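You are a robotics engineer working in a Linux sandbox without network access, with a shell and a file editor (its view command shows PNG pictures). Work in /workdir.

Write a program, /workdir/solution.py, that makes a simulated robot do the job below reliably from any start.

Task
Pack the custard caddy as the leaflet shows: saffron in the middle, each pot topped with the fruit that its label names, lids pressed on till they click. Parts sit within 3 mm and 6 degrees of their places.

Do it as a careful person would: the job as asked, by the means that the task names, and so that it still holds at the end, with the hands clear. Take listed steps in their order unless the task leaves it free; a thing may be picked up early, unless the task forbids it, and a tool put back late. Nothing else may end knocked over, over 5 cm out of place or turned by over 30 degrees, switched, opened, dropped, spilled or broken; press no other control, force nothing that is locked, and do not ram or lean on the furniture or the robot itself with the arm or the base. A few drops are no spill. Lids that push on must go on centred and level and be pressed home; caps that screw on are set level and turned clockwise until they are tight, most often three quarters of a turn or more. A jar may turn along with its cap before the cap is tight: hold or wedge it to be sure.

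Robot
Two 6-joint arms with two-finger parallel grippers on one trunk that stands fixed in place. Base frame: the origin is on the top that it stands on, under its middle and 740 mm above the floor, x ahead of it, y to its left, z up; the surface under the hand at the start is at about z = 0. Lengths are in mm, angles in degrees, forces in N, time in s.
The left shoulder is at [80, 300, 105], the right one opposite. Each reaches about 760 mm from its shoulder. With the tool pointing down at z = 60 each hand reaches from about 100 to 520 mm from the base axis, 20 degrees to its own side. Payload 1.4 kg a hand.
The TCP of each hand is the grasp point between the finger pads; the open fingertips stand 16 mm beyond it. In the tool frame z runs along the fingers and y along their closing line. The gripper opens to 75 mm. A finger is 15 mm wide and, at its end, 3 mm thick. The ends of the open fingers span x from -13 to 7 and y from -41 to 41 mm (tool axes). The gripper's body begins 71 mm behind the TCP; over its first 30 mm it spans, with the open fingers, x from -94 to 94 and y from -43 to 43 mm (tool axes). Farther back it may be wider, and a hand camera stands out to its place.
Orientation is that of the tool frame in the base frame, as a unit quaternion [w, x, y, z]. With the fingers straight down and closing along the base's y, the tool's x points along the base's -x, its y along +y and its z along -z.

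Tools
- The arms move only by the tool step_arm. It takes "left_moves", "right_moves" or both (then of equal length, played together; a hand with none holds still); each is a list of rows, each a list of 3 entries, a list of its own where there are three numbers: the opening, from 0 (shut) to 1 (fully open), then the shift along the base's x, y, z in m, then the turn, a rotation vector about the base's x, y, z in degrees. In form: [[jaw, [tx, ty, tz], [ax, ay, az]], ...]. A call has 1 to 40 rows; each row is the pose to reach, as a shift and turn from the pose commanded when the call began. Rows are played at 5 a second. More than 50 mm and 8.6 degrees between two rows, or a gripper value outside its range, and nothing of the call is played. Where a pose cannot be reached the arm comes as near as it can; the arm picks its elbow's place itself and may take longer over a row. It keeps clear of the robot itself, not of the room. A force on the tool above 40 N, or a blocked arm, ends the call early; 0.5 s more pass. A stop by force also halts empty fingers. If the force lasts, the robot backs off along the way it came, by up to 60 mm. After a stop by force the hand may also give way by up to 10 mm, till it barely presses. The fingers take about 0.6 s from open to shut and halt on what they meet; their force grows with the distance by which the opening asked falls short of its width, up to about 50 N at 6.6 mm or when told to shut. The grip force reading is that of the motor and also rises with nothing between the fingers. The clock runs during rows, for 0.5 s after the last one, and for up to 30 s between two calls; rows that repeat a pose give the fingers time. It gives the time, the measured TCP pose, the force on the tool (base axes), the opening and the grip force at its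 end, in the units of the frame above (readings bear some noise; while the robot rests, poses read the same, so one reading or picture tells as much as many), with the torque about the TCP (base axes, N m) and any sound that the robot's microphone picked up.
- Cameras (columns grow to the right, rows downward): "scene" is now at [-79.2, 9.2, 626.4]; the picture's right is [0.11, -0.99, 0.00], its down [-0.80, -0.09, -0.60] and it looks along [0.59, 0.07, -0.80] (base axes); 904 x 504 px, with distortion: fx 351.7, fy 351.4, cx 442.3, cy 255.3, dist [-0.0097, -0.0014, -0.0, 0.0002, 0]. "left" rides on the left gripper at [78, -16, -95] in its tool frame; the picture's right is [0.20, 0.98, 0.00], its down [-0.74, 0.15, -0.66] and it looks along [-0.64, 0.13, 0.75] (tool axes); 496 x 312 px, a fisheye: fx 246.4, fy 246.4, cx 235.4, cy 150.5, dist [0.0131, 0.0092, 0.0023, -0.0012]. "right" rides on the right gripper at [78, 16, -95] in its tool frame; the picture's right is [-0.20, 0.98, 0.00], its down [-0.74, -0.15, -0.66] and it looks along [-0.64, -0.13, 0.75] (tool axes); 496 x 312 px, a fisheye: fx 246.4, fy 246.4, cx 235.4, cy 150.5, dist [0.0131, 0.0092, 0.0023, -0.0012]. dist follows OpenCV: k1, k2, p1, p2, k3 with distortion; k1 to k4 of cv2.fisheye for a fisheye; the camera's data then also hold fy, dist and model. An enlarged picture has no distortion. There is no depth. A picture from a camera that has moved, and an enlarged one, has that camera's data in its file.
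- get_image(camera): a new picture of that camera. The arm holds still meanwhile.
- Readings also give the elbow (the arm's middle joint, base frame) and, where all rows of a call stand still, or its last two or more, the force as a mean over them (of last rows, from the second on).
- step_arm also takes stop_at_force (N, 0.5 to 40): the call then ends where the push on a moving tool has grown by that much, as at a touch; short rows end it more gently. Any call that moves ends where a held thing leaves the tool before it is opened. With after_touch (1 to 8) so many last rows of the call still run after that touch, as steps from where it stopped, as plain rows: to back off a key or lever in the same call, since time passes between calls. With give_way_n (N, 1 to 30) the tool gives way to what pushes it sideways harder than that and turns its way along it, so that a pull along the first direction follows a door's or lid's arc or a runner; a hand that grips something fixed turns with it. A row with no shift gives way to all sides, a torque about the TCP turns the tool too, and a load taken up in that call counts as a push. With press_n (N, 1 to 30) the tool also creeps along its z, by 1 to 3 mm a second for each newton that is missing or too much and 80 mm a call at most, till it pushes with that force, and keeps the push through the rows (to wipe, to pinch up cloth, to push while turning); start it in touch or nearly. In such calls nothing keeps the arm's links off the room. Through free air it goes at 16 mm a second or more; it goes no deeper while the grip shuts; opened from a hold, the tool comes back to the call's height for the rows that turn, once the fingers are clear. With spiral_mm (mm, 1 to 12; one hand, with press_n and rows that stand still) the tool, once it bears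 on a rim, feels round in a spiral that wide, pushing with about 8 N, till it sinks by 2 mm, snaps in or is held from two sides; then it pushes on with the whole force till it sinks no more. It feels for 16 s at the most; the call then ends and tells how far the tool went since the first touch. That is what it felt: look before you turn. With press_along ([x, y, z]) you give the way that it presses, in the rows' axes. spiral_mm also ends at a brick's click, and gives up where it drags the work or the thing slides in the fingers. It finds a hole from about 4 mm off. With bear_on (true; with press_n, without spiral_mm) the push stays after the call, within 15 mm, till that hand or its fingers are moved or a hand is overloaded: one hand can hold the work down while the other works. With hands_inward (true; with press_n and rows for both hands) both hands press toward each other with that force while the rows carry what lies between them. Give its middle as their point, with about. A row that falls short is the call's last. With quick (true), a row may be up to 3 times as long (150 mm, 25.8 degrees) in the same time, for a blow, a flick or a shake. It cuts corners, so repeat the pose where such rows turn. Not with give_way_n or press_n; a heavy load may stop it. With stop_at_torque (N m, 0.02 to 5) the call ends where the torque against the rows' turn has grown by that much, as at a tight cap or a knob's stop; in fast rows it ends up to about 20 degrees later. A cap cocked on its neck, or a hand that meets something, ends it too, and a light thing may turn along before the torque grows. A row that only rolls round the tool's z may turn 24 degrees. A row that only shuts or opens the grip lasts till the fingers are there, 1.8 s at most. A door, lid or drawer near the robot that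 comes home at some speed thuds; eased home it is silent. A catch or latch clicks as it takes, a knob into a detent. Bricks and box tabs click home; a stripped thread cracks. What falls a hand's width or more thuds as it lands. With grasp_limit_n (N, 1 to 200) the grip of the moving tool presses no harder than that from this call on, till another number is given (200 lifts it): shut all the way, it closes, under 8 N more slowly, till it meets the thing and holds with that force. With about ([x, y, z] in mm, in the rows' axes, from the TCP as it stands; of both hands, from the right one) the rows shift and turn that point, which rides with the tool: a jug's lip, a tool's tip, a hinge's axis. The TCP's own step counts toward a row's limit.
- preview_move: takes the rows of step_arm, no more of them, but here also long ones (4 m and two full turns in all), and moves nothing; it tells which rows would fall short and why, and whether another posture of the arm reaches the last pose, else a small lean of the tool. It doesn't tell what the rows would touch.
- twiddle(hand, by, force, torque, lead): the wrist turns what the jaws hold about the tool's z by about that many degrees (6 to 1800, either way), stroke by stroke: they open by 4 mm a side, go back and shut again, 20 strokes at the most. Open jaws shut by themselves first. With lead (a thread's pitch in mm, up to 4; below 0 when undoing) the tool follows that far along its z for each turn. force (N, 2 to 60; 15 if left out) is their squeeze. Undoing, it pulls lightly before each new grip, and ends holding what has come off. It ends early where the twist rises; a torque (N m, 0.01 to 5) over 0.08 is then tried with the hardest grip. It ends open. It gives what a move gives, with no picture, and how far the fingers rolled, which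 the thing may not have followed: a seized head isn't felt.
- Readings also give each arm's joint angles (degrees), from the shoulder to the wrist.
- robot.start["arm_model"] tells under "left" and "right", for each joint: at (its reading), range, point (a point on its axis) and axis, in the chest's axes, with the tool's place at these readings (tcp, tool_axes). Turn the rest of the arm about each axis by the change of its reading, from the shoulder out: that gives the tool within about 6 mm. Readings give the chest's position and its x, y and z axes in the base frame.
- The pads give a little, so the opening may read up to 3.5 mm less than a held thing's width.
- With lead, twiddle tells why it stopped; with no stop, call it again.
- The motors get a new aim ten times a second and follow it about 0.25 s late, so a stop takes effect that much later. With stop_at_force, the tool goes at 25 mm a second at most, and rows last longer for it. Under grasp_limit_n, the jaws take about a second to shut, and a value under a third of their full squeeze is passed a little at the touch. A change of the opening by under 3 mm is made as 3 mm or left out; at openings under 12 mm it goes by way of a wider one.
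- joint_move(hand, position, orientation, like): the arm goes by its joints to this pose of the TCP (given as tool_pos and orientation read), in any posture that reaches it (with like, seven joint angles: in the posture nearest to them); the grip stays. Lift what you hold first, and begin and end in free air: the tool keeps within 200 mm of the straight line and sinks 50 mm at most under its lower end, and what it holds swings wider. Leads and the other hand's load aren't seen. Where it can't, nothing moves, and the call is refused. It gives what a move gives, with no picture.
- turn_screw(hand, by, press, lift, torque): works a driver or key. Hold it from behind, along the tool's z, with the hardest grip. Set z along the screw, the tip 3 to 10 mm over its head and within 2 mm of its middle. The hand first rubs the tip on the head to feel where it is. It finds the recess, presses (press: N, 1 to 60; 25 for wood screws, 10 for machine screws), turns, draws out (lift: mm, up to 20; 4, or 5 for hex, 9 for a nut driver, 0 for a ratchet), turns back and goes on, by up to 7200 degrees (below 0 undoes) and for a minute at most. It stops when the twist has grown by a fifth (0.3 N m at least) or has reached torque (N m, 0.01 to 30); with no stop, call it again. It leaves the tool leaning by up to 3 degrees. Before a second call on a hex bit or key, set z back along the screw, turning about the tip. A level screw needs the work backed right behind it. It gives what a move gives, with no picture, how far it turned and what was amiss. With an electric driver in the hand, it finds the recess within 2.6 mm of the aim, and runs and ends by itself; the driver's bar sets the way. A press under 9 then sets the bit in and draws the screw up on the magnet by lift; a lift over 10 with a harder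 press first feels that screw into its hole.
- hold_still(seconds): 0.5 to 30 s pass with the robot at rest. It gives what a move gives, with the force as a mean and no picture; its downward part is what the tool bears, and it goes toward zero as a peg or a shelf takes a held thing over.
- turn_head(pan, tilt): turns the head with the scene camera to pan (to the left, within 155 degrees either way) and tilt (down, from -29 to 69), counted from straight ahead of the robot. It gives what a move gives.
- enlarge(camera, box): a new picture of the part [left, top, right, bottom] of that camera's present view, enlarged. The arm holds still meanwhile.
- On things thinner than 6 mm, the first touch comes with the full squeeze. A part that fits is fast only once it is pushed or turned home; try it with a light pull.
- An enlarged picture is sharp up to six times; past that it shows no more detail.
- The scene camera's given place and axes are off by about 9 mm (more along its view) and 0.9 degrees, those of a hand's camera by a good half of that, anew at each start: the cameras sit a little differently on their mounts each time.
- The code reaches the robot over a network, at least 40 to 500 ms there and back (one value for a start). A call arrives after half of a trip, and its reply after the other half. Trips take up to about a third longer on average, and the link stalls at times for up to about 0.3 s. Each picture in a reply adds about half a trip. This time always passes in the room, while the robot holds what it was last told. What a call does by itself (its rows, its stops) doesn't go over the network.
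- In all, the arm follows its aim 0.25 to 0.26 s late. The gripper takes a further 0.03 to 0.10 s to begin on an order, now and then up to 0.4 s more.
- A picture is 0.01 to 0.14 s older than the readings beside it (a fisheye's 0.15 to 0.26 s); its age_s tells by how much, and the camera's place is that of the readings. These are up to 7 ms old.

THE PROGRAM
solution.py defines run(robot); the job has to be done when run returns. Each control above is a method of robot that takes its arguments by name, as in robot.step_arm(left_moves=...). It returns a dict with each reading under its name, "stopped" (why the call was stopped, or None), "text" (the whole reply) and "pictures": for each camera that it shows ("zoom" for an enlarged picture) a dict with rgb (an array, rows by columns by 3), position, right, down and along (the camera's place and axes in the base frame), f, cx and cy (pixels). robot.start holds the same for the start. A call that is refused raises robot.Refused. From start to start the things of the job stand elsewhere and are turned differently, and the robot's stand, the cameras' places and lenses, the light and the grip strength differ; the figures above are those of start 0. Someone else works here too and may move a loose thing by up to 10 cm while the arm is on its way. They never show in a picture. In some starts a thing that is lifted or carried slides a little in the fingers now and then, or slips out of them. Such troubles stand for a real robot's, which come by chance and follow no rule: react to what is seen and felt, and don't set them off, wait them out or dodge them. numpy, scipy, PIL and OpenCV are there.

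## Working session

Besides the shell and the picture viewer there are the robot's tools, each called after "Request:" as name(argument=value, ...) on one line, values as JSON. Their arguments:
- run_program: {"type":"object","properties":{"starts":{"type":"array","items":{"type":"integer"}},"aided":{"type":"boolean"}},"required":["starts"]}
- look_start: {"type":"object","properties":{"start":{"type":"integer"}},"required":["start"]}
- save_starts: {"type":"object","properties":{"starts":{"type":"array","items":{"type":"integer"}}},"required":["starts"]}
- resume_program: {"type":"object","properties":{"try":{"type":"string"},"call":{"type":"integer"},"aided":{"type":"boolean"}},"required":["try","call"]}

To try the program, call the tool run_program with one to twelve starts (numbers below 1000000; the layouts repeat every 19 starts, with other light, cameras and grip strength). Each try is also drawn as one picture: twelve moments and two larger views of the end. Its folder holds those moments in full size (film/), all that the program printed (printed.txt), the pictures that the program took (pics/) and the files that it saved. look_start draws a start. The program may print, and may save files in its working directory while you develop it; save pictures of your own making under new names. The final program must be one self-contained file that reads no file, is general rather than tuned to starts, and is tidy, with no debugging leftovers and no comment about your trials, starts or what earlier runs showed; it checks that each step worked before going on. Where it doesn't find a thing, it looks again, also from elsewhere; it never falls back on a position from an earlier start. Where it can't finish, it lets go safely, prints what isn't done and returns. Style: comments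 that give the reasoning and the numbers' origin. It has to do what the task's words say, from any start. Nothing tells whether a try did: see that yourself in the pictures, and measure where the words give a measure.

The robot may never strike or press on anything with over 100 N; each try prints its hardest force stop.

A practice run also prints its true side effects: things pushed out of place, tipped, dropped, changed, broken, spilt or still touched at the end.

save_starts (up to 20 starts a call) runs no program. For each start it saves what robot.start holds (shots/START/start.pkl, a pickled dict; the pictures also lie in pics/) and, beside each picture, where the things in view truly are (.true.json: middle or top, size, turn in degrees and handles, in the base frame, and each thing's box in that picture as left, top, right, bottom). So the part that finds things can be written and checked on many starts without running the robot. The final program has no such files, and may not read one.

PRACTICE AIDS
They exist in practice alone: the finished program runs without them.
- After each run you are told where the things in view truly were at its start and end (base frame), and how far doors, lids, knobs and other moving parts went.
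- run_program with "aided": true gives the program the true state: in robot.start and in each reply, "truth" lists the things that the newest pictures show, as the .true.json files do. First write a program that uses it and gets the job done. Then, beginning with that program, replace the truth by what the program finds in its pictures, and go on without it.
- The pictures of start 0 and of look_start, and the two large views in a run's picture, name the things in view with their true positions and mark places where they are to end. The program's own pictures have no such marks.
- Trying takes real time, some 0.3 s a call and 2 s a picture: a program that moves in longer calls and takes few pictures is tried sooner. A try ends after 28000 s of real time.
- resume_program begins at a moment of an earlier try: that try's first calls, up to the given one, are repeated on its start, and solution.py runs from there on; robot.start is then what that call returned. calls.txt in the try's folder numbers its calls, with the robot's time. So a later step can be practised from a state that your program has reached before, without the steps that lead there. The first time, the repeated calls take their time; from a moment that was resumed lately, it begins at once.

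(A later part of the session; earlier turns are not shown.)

```bash
cd /workdir && wc -l src/*.py && cat build.sh
```

```text
    8 src/00_head.py
   99 src/10_geometry.py
  136 src/20_kinematics.py
  292 src/30_edges.py
   68 src/35_solids.py
  216 src/40_shapes.py
  183 src/50_robot.py
   78 src/60_room.py
  255 src/70_survey.py
  193 src/80_plan.py
  427 src/90_job.py
 1955 total
#!/bin/bash
# ./build.sh [extra files]: solution.py = src/*.py + extras ; also dev/sol.py (no extras) for offline use
cd /workdir; cat src/*.py > dev/sol.py; cat dev/sol.py "$@" > solution.py; python3 -m py_compile solution.py
```

```bash
cd /workdir && cat src/00_head.py src/10_geometry.py src/20_kinematics.py src/50_robot.py
```

```text
"""Pack the custard caddy."""
import cv2
import numpy as np
from scipy.ndimage import gaussian_filter1d
from scipy.optimize import least_squares
from scipy.spatial import ConvexHull
from scipy.spatial.transform import Rotation


# ---------------------------------------------------------------------------
# Geometry. Lengths are in mm and angles in radians; a pose is a 4 x 4 matrix.
# Most helpers also take stacks of poses.
# ---------------------------------------------------------------------------

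DEG = np.pi / 180
X, Y, UP = np.eye(3)


class Trouble(Exception):
    """A step didn't work; the message says which."""


def norm(v):
    return np.linalg.norm(v, axis=-1)


def unit(v):
    return v / (norm(v)[..., None] + 1e-12)


def rot(turn):
    turn = np.asarray(turn, float)
    return Rotation.from_rotvec(turn.reshape(-1, 3)).as_matrix().reshape(turn.shape + (3,))


def rot_about(axis, angle):
    return rot(np.asarray(angle, float)[..., None] * axis)


def turn_of(R):
    return Rotation.from_matrix(R.reshape(-1, 3, 3)).as_rotvec().reshape(R.shape[:-1])


def pose(R=np.eye(3), p=(0, 0, 0)):
    R, p = np.asarray(R, float), np.asarray(p, float)
    T = np.zeros(np.broadcast_shapes(R.shape[:-2], p.shape[:-1]) + (4, 4))
    T[..., :3, :3], T[..., :3, 3], T[..., 3, 3] = R, p, 1
    return T


def inv(T):
    R = np.swapaxes(T[..., :3, :3], -1, -2)
    return pose(R, -(R @ T[..., :3, 3:])[..., 0])


def place_of(T, points):
    """Points (n x 3, or one) of frame T in the frame that T is given in."""
    points = np.asarray(points, float)
    if points.ndim == 1:
        return T[..., :3, :3] @ points + T[..., :3, 3]
    return points @ np.swapaxes(T[..., :3, :3], -1, -2) + T[..., None, :3, 3]


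def shifted(T, shift):
    return pose(T[..., :3, :3], T[..., :3, 3] + shift)


def moved(T, step):
    """T shifted by step[:3] and turned about its own origin by step[3:], in outer axes."""
    return pose(rot(step[..., 3:]) @ T[..., :3, :3], T[..., :3, 3] + step[..., :3])


def step_between(A, B):
    """The step that moves A onto B."""
    turn = turn_of(B[..., :3, :3] @ np.swapaxes(A[..., :3, :3], -1, -2))
    return np.concatenate([B[..., :3, 3] - A[..., :3, 3], turn], -1)


def standing(x, y, z, yaw=0.0):
    return pose(rot_about(UP, yaw), np.stack(np.broadcast_arrays(x, y, z), -1))


def tilt_of(T):
    return np.arccos(np.clip(T[..., 2, 2], -1, 1))


def yaw_of(T):
    return np.arctan2(T[..., 1, 0], T[..., 0, 0])


def least_turn(a, b):
    """The smallest rotation that takes direction a to direction b."""
    axis = np.cross(a, b)
    if norm(axis) < 1e-9 and a @ b < 0:
        return rot(np.pi * unit(np.cross(a, X if abs(a[0]) < 0.9 else Y)))
    return rot(unit(axis) * np.arctan2(norm(axis), a @ b))


def tool_axes(heading, lean):
    """Fingers down and closing level, their tips swung by `lean` toward `heading`."""
    return rot_about(UP, heading) @ rot_about(Y, -np.asarray(lean)) @ np.diag([-1.0, 1.0, -1.0])


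def grid(*axes):
    """All combinations of the given values, one flat array for each axis."""
    return [a.ravel() for a in np.meshgrid(*axes, indexing="ij")]


# ---------------------------------------------------------------------------
# Kinematics. The numbers are robot.start["arm_model"] turned to the posture
# with the upper arm upright and the forearm and tool level, counted from the
# foot of the first axis. The dummy third joint is left out.
# ---------------------------------------------------------------------------

FOOT = {"left": np.array([60.0, 300, 0]), "right": np.array([60.0, -300, 0])}
JOINT_AT = np.array([[0, 0, 64], [20, 0, 105], [20, 0, 369], [265, 0, 429],
                     [339.1, 0, 429], [339.1, 0, 429]])
JOINT_AXIS = np.array([UP, Y, Y, Y, UP, X])
TOOL_AT_ZERO = pose([[0, 0, 1], [0, 1, 0], [-1, 0, 0]], [505.4, 0, 385])
WRIST_IN_TOOL = place_of(inv(TOOL_AT_ZERO), JOINT_AT[5])
UPPER_ARM, FOREARM, WRIST_LINK = 264.0, np.hypot(245, 60), 74.1
ELBOW_STRAIGHT = -np.arctan2(245, 60)
# The joints' ranges, less a few degrees for corrections; the elbow stays 14 degrees from straight.
JOINT_LOW = np.array([-140, -80, -62, -84, -80, -112]) * DEG
JOINT_HIGH = np.array([140, 110, 78, 84, 80, 112]) * DEG
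# Rough link weights (N) and centres; they only shape the sag, whose size is calibrated.
LINK_WEIGHT = [0, 14.4, 9.6, 4.6, 3.9, 5.9]
LINK_CENTRE = np.array([[0, 0, 80], [20, 0, 237], [142, 0, 399], [302, 0, 429],
                        [339, 0, 429], [405, 0, 429]])


def link_poses(q):
    """How each of the six links has moved from the zero posture."""
    T, links = np.eye(4), []
    for k in range(6):
        R = rot_about(JOINT_AXIS[k], q[..., k])
        T = T @ pose(R, JOINT_AT[k] - R @ JOINT_AT[k])
        links.append(T)
    return links


def forward(q):
    return link_poses(q)[5] @ TOOL_AT_ZERO


def inverse(T):
    """Joint angles (elbow up) for tool poses. Too far away gives a straight elbow."""
    wrist = place_of(T, WRIST_IN_TOOL)
    yaw = np.arctan2(wrist[..., 1], wrist[..., 0])
    R = rot_about(UP, -yaw) @ T[..., :3, :3] @ TOOL_AT_ZERO[:3, :3].T
    pitch = np.arctan2(-R[..., 2, 0], R[..., 0, 0])
    pitch = np.where(pitch < -np.pi / 2, pitch + 2 * np.pi, pitch)
    out = norm(wrist[..., :2]) - WRIST_LINK * np.cos(pitch) - JOINT_AT[1, 0]
    up = wrist[..., 2] + WRIST_LINK * np.sin(pitch) - JOINT_AT[1, 2]
    bend = np.arccos(np.clip((out ** 2 + up ** 2 - UPPER_ARM ** 2 - FOREARM ** 2)
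                             / (2 * UPPER_ARM * FOREARM), -1, 1))
    shoulder = np.arctan2(out, up) - np.arctan2(FOREARM * np.sin(bend),
                                                UPPER_ARM + FOREARM * np.cos(bend))
    elbow = bend + ELBOW_STRAIGHT
    return np.stack([yaw, shoulder, elbow, pitch - shoulder - elbow,
                     np.arcsin(np.clip(R[..., 1, 0], -1, 1)),
                     np.arctan2(-R[..., 1, 2], R[..., 1, 1])], -1)


def gravity_torques(q):
    """The torque (N m) of the arm's own weight about each joint."""
    links = link_poses(q)
    moment, weight, torques = 0.0, 0.0, []
    for k in range(5, -1, -1):
        moment = moment + LINK_WEIGHT[k] * place_of(links[k], LINK_CENTRE[k])
        weight += LINK_WEIGHT[k]
        lever = moment - weight * place_of(links[k], JOINT_AT[k])
        torques.append(np.sum(np.cross(lever, -UP) * (links[k][..., :3, :3] @ JOINT_AXIS[k]), -1))
    return np.stack(torques[::-1], -1) / 1000


class ArmModel:
    """Turns the motors' readings into the true tool pose, and back.

    The errors are a misplaced camera (6 numbers), the joints' zeros (6), their sag under
    load (6) and a misplaced foot (6). Before any picture each is taken to lie within SPREAD
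    of USUAL: the sizes that the robot's description gives, and a sag of some tenths of a
    degree per N m in the small wrist motors.
    """

    USUAL = np.r_[np.zeros(12), np.array([0, 0.03, 0.05, 0.3, 0.3, 0]) * DEG, np.zeros(6)]
    SPREAD = np.r_[[6.0] * 3, [0.5 * DEG] * 3, np.array([1.5, 0.7, 0.8, 2.5, 1.5, 1.8]) * DEG,
                   np.array([0.01, 0.03, 0.06, 0.15, 0.15, 0.01]) * DEG,
                   [12.0, 12.0, 4.0], np.array([0.6, 0.8, 1.2]) * DEG]

    def __init__(self, side, given_mount, errors=USUAL):
        self.side, self.given_mount, self.errors = side, given_mount, errors
        self.mount = moved(given_mount, errors[:6])
        self.given_foot = pose(p=FOOT[side])
        self.foot = moved(self.given_foot, errors[18:])

    def bend(self, q):
        return self.errors[6:12] + self.errors[12:18] * gravity_torques(q)

    def joints_read(self, reading):
        return inverse(inv(self.given_foot) @ reading)

    def reading_at(self, q):
        return self.given_foot @ forward(q)

    def tool_at(self, q):
        return self.foot @ forward(q + self.bend(q))

    def joints_for(self, tool):
        """The readings of the joints that put the tool truly at this pose."""
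        q = inverse(inv(self.foot) @ tool)
        return q - self.bend(q - self.errors[6:12])

    def slack(self, tool):
        """How far the joints stay from their limits there; negative if out of reach."""
        q = self.joints_for(tool)
        room = np.minimum(q - JOINT_LOW, JOINT_HIGH - q).min(-1)
        bent = inverse(inv(self.foot) @ tool)[..., 2] > ELBOW_STRAIGHT + 10 * DEG
        return np.where(bent, room, -1.0)

    def calibrated(self, sightings, fingers):
        """The model that best explains (joint readings, true camera pose) pairs.

        `fingers` is the Fit of the tool in the camera's picture, if there is one. A pose is
        trusted to 0.5 mm and 0.15 degrees: the rounding of the readings and the joints' play.
        """
        q = np.array([s[0] for s in sightings])
        seen = np.array([s[1] for s in sightings])
        noise = np.r_[[0.5] * 3, [0.15 * DEG] * 3]

        def trial(z):
            return ArmModel(self.side, self.given_mount, self.USUAL + z * self.SPREAD)

        def misfit(z):
            model = trial(z)
            parts = [z, (step_between(seen, model.tool_at(q) @ model.mount) / noise).ravel()]
            if fingers is not None:
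                parts.append(fingers.weight @ step_between(fingers.pose, inv(model.mount)))
            return np.concatenate(parts)

        start = (self.errors - self.USUAL) / self.SPREAD
        return trial(least_squares(misfit, start, loss="soft_l1", f_scale=2.0).x)



# ---------------------------------------------------------------------------
# The robot's controls, in terms of true poses.
# ---------------------------------------------------------------------------

FULL_OPENING = 75.0
# Row lengths, a row lasting 0.2 s: well under the limits of 50 mm and 8.6 degrees.
FREE_PACE, CARRY_PACE, SLOW_PACE = (36.0, 7 * DEG), (20.0, 4 * DEG), (7.0, 2 * DEG)
# How far each joint trails its command when crept to and fro, less a fifth against overshoot.
FRICTION = np.array([0.12, 0.4, 0.4, 0.28, 0.2, 0.12]) * DEG
# How stiffly the motors hold their joints (N m a radian), from the give under a known push.
STIFFNESS = np.array([80, 80, 80, 15, 15, 15])
# Joint angles that draw an arm up and out of the scene camera's view of the table.
REST = {"left": np.array([20, -25, -10, 80, 0, 0]) * DEG,
        "right": np.array([-20, -25, -10, 80, 0, 0]) * DEG}


def camera_pose(picture):
    axes = np.stack([picture["right"], picture["down"], picture["along"]], 1)
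    return pose(Rotation.from_matrix(axes).as_matrix(), picture["position"])


def tool_reading(reply, side):
    w, x, y, z = reply[side + "_orientation"]
    return pose(Rotation.from_quat([x, y, z, w]).as_matrix(), reply[side + "_tool_pos"])


class Lens:
    """Takes enlarged pictures of given points with one of the cameras."""

    def __init__(self, robot, name):
        given = robot.start["pictures"][name]
        self.robot, self.name, self.fisheye = robot, name, given.get("model") == "fisheye"
        self.f, self.centre = given["f"], np.array([given["cx"], given["cy"]])
        self.size = np.array(np.shape(given["rgb"])[1::-1])

    def pixels(self, camera, points):
        """Where points lie in the plain picture; its slight distortion doesn't matter here."""
        local = place_of(inv(camera), points)
        if self.fisheye:
            angle = np.arctan2(norm(local[..., :2]), local[..., 2])
            return self.centre + self.f * angle[..., None] * unit(local[..., :2])
        return self.centre + self.f * local[..., :2] / np.maximum(local[..., 2:], 1.0)

    def sees(self, camera, points):
        pixels = self.pixels(camera, points)
        return np.all((pixels > 0) & (pixels < self.size), -1)

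    def enlarge(self, low, high):
        low = np.clip(low, 0, self.size - 40)
        box = [float(v) for v in (*low, *np.clip(high, low + 40, self.size))]
        return self.robot.enlarge(camera=self.name, box=box)["pictures"]["zoom"]

    def picture(self, camera, points):
        pixels = self.pixels(camera, points)
        return self.enlarge(pixels.min(0), pixels.max(0))


def straight(A, B):
    """Poses from A to B, close enough together to stand for the line."""
    step = step_between(A, B)
    count = 2 + int(max(norm(step[:3]) / 8, norm(step[3:]) / (2 * DEG)))
    return moved(A, np.linspace(0, 1, count)[:, None] * step)


class Arm:
    """One arm, its gripper and its camera.

    Every move is given as a change from the last reading. The command's lead over the reading
    is thereby carried along, and nothing has to be known about it after a stop.
    """

    def __init__(self, robot, side):
        self.robot, self.side, self.lens = robot, side, Lens(robot, side)
        mount = inv(tool_reading(robot.start, side)) @ camera_pose(robot.start["pictures"][side])
        self.model = ArmModel(side, mount)
        self.jaw, self.lead = FULL_OPENING, 0 * FRICTION
        self.calibrated, self.load = False, None
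        self.note(robot.start)

    def note(self, reply):
        self.reply = reply
        self.q = self.model.joints_read(tool_reading(reply, self.side))
        self.opening = reply[self.side + "_gripper_width"]

    @property
    def tool(self):
        return self.model.tool_at(self.q)

    @property
    def camera(self):
        return self.tool @ self.model.mount

    def send(self, steps, **options):
        """Plays rows; true if they ran to their end."""
        rows = [[float(self.jaw / FULL_OPENING), (s[:3] / 1000).tolist(), (s[3:] / DEG).tolist()]
                for s in steps]
        self.note(self.robot.step_arm(**{self.side + "_moves": rows}, **options))
        return not self.reply["stopped"]

    def play(self, rows, **options):
        """Goes through rows of joint readings, each joint led by its friction's width."""
        leads = [self.lead]
        for change in np.diff(np.vstack([self.q, rows]), axis=0):
            leads.append(np.clip(leads[-1] + 3 * change, -FRICTION, FRICTION))
        aims = self.model.reading_at(np.vstack([self.q, rows]) + leads)
        # Twenty rows turn the tool by less than half a turn, which a rotation vector can hold.
        # The last one is repeated, so that the arm is at rest for readings and pictures.
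        for k in range(0, len(rows), 20):
            part = aims[k + 1:k + 21]
            if not self.send(step_between(aims[k], np.concatenate([part, part[-1:]])), **options):
                self.lead = 0 * FRICTION
                return False
        self.lead = np.clip(leads[-1] + rows[-1] - self.q, -FRICTION, FRICTION)
        return True

    def follow(self, joints, pace, **options):
        """Goes along a path of joint readings, starting and ending softly."""
        joints = np.vstack([self.q, joints])
        poses = self.model.reading_at(joints)
        steps = step_between(poses[:-1], poses[1:])
        length = np.cumsum(np.maximum(norm(steps[:, :3]) / pace[0], norm(steps[:, 3:]) / pace[1]))
        count = int(np.ceil(length[-1])) + 1
        speeds = np.r_[0.5, np.ones(max(count - 2, 0)), 0.5]
        at = np.cumsum(speeds) / speeds.sum() * length[-1]
        return self.play(np.stack([np.interp(at, np.r_[0, length], q) for q in joints.T], 1), **options)

    def glide(self, tool, pace=SLOW_PACE, **options):
        """Moves the tool along a straight line."""
        return self.follow(self.model.joints_for(straight(self.tool, tool)[1:]), pace, **options)

    def miss(self, tool):
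        """How far the tool is from a pose; height counts by half, a degree as a millimetre."""
        step = step_between(self.tool, tool)
        return max(norm(step[:3] * (1, 1, 0.5)), norm(step[3:]) / DEG)

    def settle(self, tool, within):
        """Corrects in free air until the reading agrees; each move errs anew by about 1 mm."""
        for _ in range(9):
            if self.miss(tool) < within or not self.glide(tool):
                break

    def press(self, forces):
        """Bears straight down with each force in turn until something clicks; true if it did.

        The wrist is softer than the shoulder, so a command straight into the work would push
        askew. Instead each joint is led by just the angle that its share of the load takes up.
        """
        start, force, clicked = self.q, 0.0, False
        give = -step_between(forward(start), forward(start + 1e-4 * np.eye(6)))[:, 2] / 1e-4 / 1000 / STIFFNESS

        def ramp(first, last, rows):
            aims = self.model.reading_at(start + np.r_[np.linspace(first, last, rows), last, last][:, None] * give)
            return self.send(step_between(aims[0], aims[1:]))

        for more in forces:
            went_through = ramp(force, more, 2 + int(more - force) // 3)
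            force, clicked = more, any(word in str(self.reply.get("heard")) for word in ("snap", "click"))
            if clicked or not went_through:
                break
        ramp(force, 0, 8)
        return clicked

    def rise(self, height):
        """Goes straight up, or as nearly so as the joints allow."""
        joints = self.model.joints_for(straight(self.tool, shifted(self.tool, height * UP))[1:])
        low, high = np.minimum(JOINT_LOW - 2 * DEG, self.q), np.maximum(JOINT_HIGH + 2 * DEG, self.q)
        return self.follow(np.clip(joints, low, high), SLOW_PACE)

    def set_jaw(self, opening, **options):
        self.jaw = float(np.clip(opening, 0, FULL_OPENING))
        self.send(np.zeros((3, 6)), **options)

    def look(self, points):
        """A View of these points with the fingers marked as hidden."""
        picture = self.lens.picture(self.camera, points)
        # The camera's place is given more finely than the tool's own reading.
        self.q = self.model.joints_read(camera_pose(picture) @ inv(self.model.given_mount))
        view = View(picture, self.camera)
        for solid in Fingers(self.opening).solids:
            view.hide(place_of(self.tool, solid), 1.0)
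        return view
```

```bash
cd /workdir && cat src/90_job.py
```

```text
# ---------------------------------------------------------------------------
# The job.
# ---------------------------------------------------------------------------

FRUITS = {"apple": APPLE, "banana": BANANA, "strawberry": STRAWBERRY, "grape": GRAPE}
# The leaflet draws the apple's skin and the strawberry's tip toward the caddy's +y.
DRAWN_YAW = {APPLE: 0.0, STRAWBERRY: 90 * DEG}
NEEDED = {TIN: 1, POT: 4, LID: 4, **{fruit: 1 for fruit in FRUITS.values()}}
# Lids click at about 22 N; the robot itself ends a call at 40 N.
PRESS_FORCES = (12, 17, 21, 24, 27, 30, 33, 36)


def seat_in_caddy(part, well):
    x, y = WELLS.get(well, (0, 0))
    z = {TIN: 0, POT: 0, LID: SHOULDER}.get(part, CUSTARD_TOP)
    return standing(x, y, WELL_FLOOR + z, DRAWN_YAW.get(part, 0.0))


def log(*a):
    pass


class Load:
    """A thing in the fingers. `grasp` is its pose in the tool's frame, `taken` that at the grip."""

    def __init__(self, thing, hold, grasp, opening):
        self.thing, self.hold, self.grasp, self.taken, self.opening = thing, hold, grasp, grasp, opening


class Job:
    def __init__(self, robot):
        self.robot, self.head = robot, None
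        self.arms = [Arm(robot, "left"), Arm(robot, "right")]
        self.caddy, self.fixed, self.loose, self.packed = None, ROBOT_PARTS, [], {}

    # --- what is where ---

    def around(self, *without):
        things = self.fixed + self.loose + [self.caddy] + list(self.packed.values())
        return [t for t in things if t is not None and t not in without]

    @property
    def boards(self):
        return [t for t in self.fixed if t.shape is Board]

    def caddy_shape(self):
        return Caddy([well for part, well in self.packed if part in (TIN, POT)])

    def seat(self, part, well):
        return self.caddy.pose @ seat_in_caddy(part, well)

    def over_caddy(self, thing):
        return Caddy.solid.distance(place_of(inv(self.caddy.pose), thing.middle) * [1, 1, 0]) < 1

    def move_caddy(self, T):
        for thing in filter(self.over_caddy, self.loose):
            thing.pose = T @ inv(self.caddy.pose) @ thing.pose
        self.caddy = Thing(Caddy, T)
        for (part, well), thing in self.packed.items():
            thing.pose = self.seat(part, well)

    def hide_packed(self, view):
        for thing in self.packed.values():
            view.hide(place_of(thing.pose, thing.shape.hull.cloud), 1.5)
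        return view

    def survey(self):
        self.head = self.head or Head(self.robot)
        tiles = self.head.tiles()
        self.move_caddy(self.head.find_caddy(tiles, self.caddy_shape()))
        view = top_view(tiles, self.head.camera)
        leaflet = find_leaflet(view, self.caddy.pose)
        for thing in leaflet:
            view.hide(thing.cloud, 6)
        self.fixed = ROBOT_PARTS + leaflet + find_boards(view)
        # Against the caddy's own colours nothing can be told from here; what lay on it is kept.
        self.loose = list(filter(self.over_caddy, self.loose))
        known = self.loose + list(self.packed.values())
        for thing in [self.caddy] + known:
            view.hide(thing.cloud, 2)
        missing = {part: count - sum(t.shape is part for t in known) for part, count in NEEDED.items()}
        self.loose += find_large(POT, missing[POT], view, custard_map(view), self.boards)
        small = [part for part in (TIN, *FRUITS.values()) if missing[part]]
        self.loose += find_small(small + [LEMON], view, self.boards)
        self.loose += find_large(LID, missing[LID], view, lid_map(view), self.boards)
        log("survey", self)

    def sight_caddy(self, arm, shift, turn, tries=2):
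        """The caddy as this arm's camera sees it now, past what is packed and what is held."""
        T = self.caddy.pose
        view = self.hide_packed(arm.look(place_of(T, block((-110, -115, CADDY_TOP), (110, 110, CADDY_TOP + 0.1), 30))))
        for thing in self.loose:
            view.hide(place_of(thing.pose, thing.shape.hull.cloud), 1.5)
        found = fit(self.caddy_shape(), T, view, freedom(shift, turn, lever=view.eye - T[:3, 3]), tries)
        log("caddy", view, self.caddy_shape(), found, T)
        if found.score < 0.45:
            raise Trouble("the caddy isn't where it was")
        return found.pose

    def follow_caddy(self, arm):
        """Takes the caddy to be where the hand sees it, so that the arm's own errors cancel."""
        self.move_caddy(self.sight_caddy(arm, 2, 0.6))

    def calibrate(self, arm):
        """Finds the camera's place from the fingers, and the arm's errors from eight views of the caddy."""
        view = arm.look(place_of(arm.tool, finger_points(arm.opening)[:72]))
        view.camera, view.hidden = np.eye(4), 0 * view.hidden
        guess = inv(arm.model.mount)
        fingers = fit(Fingers(arm.opening), guess, view, freedom(6, 0.5, lever=-guess[:3, 3]), tries=4)
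        sightings = []
        while len(sightings) < 8:
            tools = outlooks(arm.model, self.caddy.middle, [240, 320])
            room = clearance(tools, hand_points(arm.jaw, arm.model.mount), self.around())
            tools = tools[(room > 39) & (tools[:, 2, 3] > 130)]
            joints = arm.model.joints_for(tools)
            # Each view is as unlike the earlier ones as can be; the inner joints count for more.
            novelty = [norm((joints - q) * [2, 1.5, 1.5, 1, 1, 0.5]) for q, _ in sightings]
            self.travel(arm, tools[np.argmax(np.min(novelty, 0) if novelty else arm.model.slack(tools))])
            seen = self.sight_caddy(arm, *((8, 3, 4) if len(sightings) < 2 else (3, 0.8)))
            sightings.append((arm.q, self.caddy.pose @ inv(seen) @ arm.camera))
            arm.model = arm.model.calibrated(sightings, fingers if fingers.score > 0.5 else None)
        arm.calibrated = True
        log("calibrated", arm, fingers, sightings)

    # --- getting about ---

    def check(self, arm, went_through):
        """After a move: the load is still there, and nothing stopped the arm."""
        load = arm.load
        if load:
            load.thing.pose = arm.tool @ load.grasp
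            if arm.opening < load.opening - 6:
                arm.load = None
                self.loose.remove(load.thing)
                log("slip", arm, load)
                raise Trouble("the %s slipped out of the fingers" % load.thing.shape.name)
        if not went_through:
            raise Trouble("the %s arm was stopped: %s" % (arm.side, arm.reply["stopped"]))

    def go(self, arm, joints):
        points, held = hand_points(max(arm.jaw, arm.opening), arm.model.mount), arm.load and arm.load.thing
        if held:
            points = np.vstack([points, place_of(arm.load.grasp, held.shape.solid.cloud)])
        path, margin = way_between(arm.model, arm.q, joints, points, self.around(held))
        log("way", margin)
        self.check(arm, arm.follow(path, CARRY_PACE if held else FREE_PACE))

    def travel(self, arm, tool):
        for other in self.arms:
            if other is not arm:
                self.park(other)
        self.go(arm, arm.model.joints_for(tool))

    def park(self, arm):
        if abs(arm.q - REST[arm.side]).max() > 4 * DEG:
            self.go(arm, REST[arm.side])

    # --- measuring parts with a hand's camera ---

    def look_at(self, arm, thing, margin):
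        """A close View. The hand's shadow spoils the hues, so any change of colour counts as an edge."""
        view = arm.look(thing.middle + BALL * (norm(thing.shape.solid.half[1:]) + margin))
        view.plain = False
        return view

    def inspect(self, arm, thing, wide):
        """Measures a loose thing. Its height is known the better over the caddy."""
        part, height = thing.shape, 0.7 if self.over_caddy(thing) else 2.0
        view = self.look_at(arm, thing, 22 if wide else 8)
        guesses = thing.pose[None]
        if wide and not self.over_caddy(thing):
            rests = part.rests[:1] if part.spins and tilt_of(thing.pose) < 45 * DEG else part.rests
            guesses = np.concatenate([guesses, resting_guesses(part, view, thing.middle, self.boards, rests)])
            view.plain = True
        found = fit(part, guesses, view, lambda T: part.lying_leeway(T, *((4, 8) if wide else (1.5, 3)), height), tries=2)
        log("inspect", view, part, found, thing.pose)
        if not found.is_real(view):
            self.loose.remove(thing)
            raise Trouble("the %s isn't where it was" % part.name)
        thing.pose = found.pose

    def check_grasp(self, arm):
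        """Measures how the held part sits in the fingers: as it did before, unless it has slid."""
        load, part = arm.load, arm.load.thing.shape
        view = self.look_at(arm, load.thing, 7)
        guess, axes = arm.tool @ load.taken, arm.tool[:3, :3]
        shape = part
        if part in (BANANA, LID):
            shape = Squeezed(part, load.taken[1, :3], min((arm.opening + 0.5) / load.hold.width, 1))
        found = fit(shape, guess, view, part.leeway(guess, (0.7, 0.7, 0.7), (1, 2.5, 1.5), axes), tries=2)
        slid = fit(shape, guess, view, part.leeway(guess, (3, 1.5, 5), (2, 8, 4), axes), tries=4)
        log("slid", found.score, slid.score)
        if slid.score > found.score + 0.1:
            found, load.taken = slid, inv(arm.tool) @ slid.pose
        log("in hand", view, part, found, guess, shape)
        if not found.is_real(view):
            raise Trouble("the %s doesn't sit in the fingers as it should" % part.name)
        load.thing.pose, load.grasp = found.pose, inv(arm.tool) @ found.pose

    # --- taking a part ---

    def plan(self, thing, well):
        part, move = thing.shape, Move()
        for hold in HOLDS[part]:
            for any_spin in (False, True) if part in DRAWN_YAW else (True,):
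                if move.cost == np.inf:
                    move = plan(self.arms, thing, hold, Goal(self.seat(part, well), any_spin, True), self.around(thing))
        return move

    def approach(self, thing, well, move):
        """Looks at a thing from the planned side and thinks again, until the plan stands."""
        for _ in range(3):
            arm = move.arm
            arm.jaw = move.hold.opening
            self.travel(arm, backed(thing.pose @ move.grip, LOOK_FAR))
            self.inspect(arm, thing, True)
            earlier, move = move, self.plan(thing, well)
            if move.cost == np.inf:
                raise Trouble("the %s can't be gripped" % thing.shape.name)
            turn = norm(step_between(arm.tool, thing.pose @ move.grip)[3:])
            if move.arm is arm and turn < 30 * DEG:
                break
        return move

    def take(self, thing, move):
        arm, hold, part = move.arm, move.hold, thing.shape
        arm.jaw = hold.opening
        self.travel(arm, backed(thing.pose @ move.grip, LOOK_NEAR))
        if self.over_caddy(thing):
            self.follow_caddy(arm)
        self.inspect(arm, thing, False)
        # Aim with the fingertips just short of the part, so that the last stretch is a short one.
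        tool = thing.pose @ move.grip
        overlap = FINGERTIP - place_of(inv(move.grip), part.hull.cloud)[:, 2].min()
        arm.settle(backed(tool, min(overlap + 4, LOOK_NEAR)), 1.5 if hold is HOLDS[part][0] else 1.0)
        self.check(arm, arm.glide(tool))
        if arm.miss(tool) > 5:
            raise Trouble("something is in the fingers' way at the %s" % part.name)
        arm.settle(tool, 1.8)
        log("before grip", arm, tool, thing)
        self.inspect(arm, thing, False)
        arm.set_jaw(0, grasp_limit_n=hold.force)
        log("gripped", arm, thing)
        if not -7 < arm.opening - hold.width < 4:
            arm.set_jaw(hold.opening)
            raise Trouble("the fingers missed the %s" % part.name)
        # The fingers have pushed the part to the middle between them.
        grasp = inv(arm.tool) @ thing.pose
        grasp = shifted(grasp, -Y * place_of(grasp, place_of(move.grip, 10 * UP))[1])
        arm.load = Load(thing, hold, grasp, arm.opening)
        self.check(arm, arm.rise(LIFT))
        self.check_grasp(arm)

    # --- leaving it ---

    def leaving_pose(self, arm, goal):
        T = way_to_leave(arm.model, arm.load, goal, self.around(arm.load.thing))
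        if T is None:
            raise Trouble("the %s can't be put there from this grip" % arm.load.thing.shape.name)
        return T

    def let_go(self, arm):
        hold, arm.load = arm.load.hold, None
        arm.set_jaw(max(arm.opening, hold.width) + hold.play)
        self.check(arm, arm.rise(LIFT))

    def set_down(self, arm, goal):
        load, T = arm.load, self.leaving_pose(arm, goal)
        self.travel(arm, shifted(T, 25 * UP) @ inv(load.grasp))
        self.check(arm, arm.glide(T @ inv(load.grasp)))
        self.let_go(arm)
        load.thing.pose = goal.pose if load.thing.shape.spins or tilt_of(inv(goal.pose) @ T) > DEG else T

    def insert(self, arm, goal):
        """Brings the load over its seat, aims from two heights, lowers it and lets go."""
        load, part = arm.load, arm.load.thing.shape
        seat = inv(self.caddy.pose) @ self.leaving_pose(arm, goal)
        # How far above its seat the part first meets something. A lid has to pass over the fruit, too.
        entry = {TIN: CADDY_TOP - WELL_FLOOR, POT: CADDY_TOP - WELL_FLOOR, LID: RIM - SHOULDER}.get(part, RIM - CUSTARD_TOP)
        hover = entry + (34 if part is LID else 15)

        def tool(height):
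            return shifted(self.caddy.pose @ seat, height * UP) @ inv(load.grasp)

        def aim():
            self.check_grasp(arm)
            self.follow_caddy(arm)
            self.leaving_pose(arm, Goal(self.caddy.pose @ seat, False, True))

        self.travel(arm, tool(hover))
        for _ in range(3):
            aim()
            self.check(arm, arm.glide(tool(entry + 4)))
            aim()
            arm.settle(tool(entry + 3), 1.0)
            log("above", arm, tool(entry + 3), "")
            self.check(arm, arm.glide(tool(load.hold.drop)))
            log("down", arm, tool(load.hold.drop), "")
            if arm.tool[2, 3] < tool(load.hold.drop + 6)[2, 3]:
                if part in FRUITS.values():
                    arm.settle(tool(load.hold.drop), 0.9)
                    log("down", arm, tool(load.hold.drop), "")
                return self.let_go(arm)
            self.check(arm, arm.rise(entry + 10))
        raise Trouble("the %s won't go in" % part.name)

    def misplacement(self, arm, thing, well):
        """How far a part that was just left lies beside its seat and above it, and its tilt."""
        part = thing.shape
        self.follow_caddy(arm)
        seat = self.seat(part, well)
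        guess = thing.pose = standing(*seat[:3, 3], yaw_of(thing.pose))
        view = self.look_at(arm, thing, 12)
        # A part that is in its well, or on its pot, can't be far off; a fruit only lies at a known height.
        shift, turn = ((1.5, 1.5, 0.4), (1, 1, 4)) if part in FRUITS.values() else ((0.6, 0.6, 1.5), 0.7)
        found = fit(part, guess, view, part.leeway(guess, shift, turn), tries=3)
        astray = fit(part, guess, view, part.leeway(guess, 3.5, 7), tries=5)
        log("slid", found.score, astray.score)
        found = astray if astray.score > found.score + 0.1 else found
        log("placed", view, part, found, guess)
        if not found.is_real(view):
            self.loose.remove(thing)
            raise Trouble("the %s isn't in its place" % part.name)
        thing.pose = found.pose
        offset = thing.middle - place_of(seat, part.solid.middle)
        return norm(offset[:2]), offset[2], tilt_of(inv(seat) @ found.pose)

    def press(self, arm, lid):
        """Presses a lid with the shut fingers' tips on the middle of its top; true if it clicked."""
        arm.set_jaw(0, grasp_limit_n=10)
        axes = tool_axes(*grid(HEADINGS * DEG, np.arange(-30, 46, 7.5) * DEG))
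        # A leaning finger touches with the lower corner of its tip.
        corner = np.where(axes[:, 2, :1] < -0.05, 6, np.where(axes[:, 2, :1] > 0.05, -7, 0)) * X + FINGERTIP * UP
        tools = pose(axes, place_of(lid.pose, 2 * LID.solid.middle) - (axes @ corner[..., None])[..., 0])
        cost = effort(arm.model, tools, 0, self.around(lid), strict=False)
        tool = tools[np.argmin(cost + norm(step_between(arm.tool, tools)[:, 3:]))]
        self.travel(arm, shifted(tool, 12 * UP))
        arm.settle(shifted(tool, 5 * UP), 1.5)
        self.check(arm, arm.glide(tool))
        log("above", arm, tool, "")
        clicked = arm.press(PRESS_FORCES)
        log("pressed", clicked)
        self.check(arm, arm.rise(LIFT + 15))
        return clicked

    def finish(self, arm, thing, well, attempt):
        """Checks a part that was left at its seat, and presses it if it's a lid; true if it is home."""
        part = thing.shape
        beside, above, tilt = self.misplacement(arm, thing, well)
        # Of the 3 mm allowed, 1 mm is kept for the error in measuring; less after several tries.
        level = tilt < 5 * DEG and above < 4
        if part in FRUITS.values():
            return level and beside < 2 + 0.12 * attempt
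        if part is not LID:
            return level and beside < 3
        return level and beside < 3 and (self.press(arm, thing) or self.press(arm, thing))

    def pack(self, part, well):
        """Brings a part to its seat; false if none of its kind can be gripped as things stand."""
        for attempt in range(8):
            things = [t for t in self.loose if t.shape is part]
            choices = [(self.plan(t, well), t) for t in list(filter(self.over_caddy, things)) or things]
            if not choices:
                raise Trouble("no %s is in sight" % part.name)
            move, thing = min(choices, key=lambda c: c[0].cost)
            if move.cost == np.inf:
                return False
            log("plan", part, well, move, thing)
            move = self.approach(thing, well, move)
            # After a fresh start a part may turn out to be at its seat already.
            if attempt or norm(thing.pose[:3, 3] - self.seat(part, well)[:3, 3]) > 5:
                self.take(thing, move)
                if not move.goal.final:
                    self.set_down(move.arm, move.goal)
                    continue
                self.insert(move.arm, move.goal)
            if self.finish(move.arm, thing, well, attempt):
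                self.loose.remove(thing)
                self.packed[part, well] = thing
                self.move_caddy(self.caddy.pose)
                return True
        raise Trouble("the %s doesn't come to sit right" % part.name)

    def stages(self):
        """What is left to do, in the leaflet's order. Far wells come first, to save reaching over."""
        def far_first(side):
            return sorted(WELLS, key=lambda well: -norm(self.seat(POT, well)[:3, 3] - FOOT[side]))
        stages = [[(TIN, "middle")], [(POT, well) for well in far_first("left")],
                  [(FRUITS[well], well) for well in far_first("right")], [(LID, well) for well in far_first("right")]]
        stages = [[step for step in stage if step not in self.packed] for stage in stages]
        return [stage for stage in stages if stage]

    def clear_hands(self):
        """Sets down whatever is held, and takes both hands out of the way."""
        for arm in self.arms:
            if abs(arm.q - REST[arm.side]).max() > 4 * DEG:
                arm.rise(max(130 - arm.tool[2, 3], 0) + 1)
            if arm.load:
                thing = arm.load.thing
                for spot in free_spots(self.around(thing), thing.middle):
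                    goal = Goal(resting(thing.shape, UPRIGHT, spot), True)
                    if arm.load and way_to_leave(arm.model, arm.load, goal, self.around(thing)) is not None:
                        self.set_down(arm, goal)
            self.park(arm)

    def pack_all(self):
        while self.stages():
            stage = self.stages()[0]
            if not any(self.pack(*step) for step in stage):
                raise Trouble("the %s can't be gripped" % stage[0][0].name)

    def work(self):
        for _ in range(6):
            try:
                self.clear_hands()
                self.survey()
                for arm in self.arms:
                    if not arm.calibrated:
                        self.calibrate(arm)
                self.pack_all()
                self.clear_hands()
                return
            except Trouble as trouble:
                log("TROUBLE", trouble)
                print("Starting afresh: %s." % trouble)
```

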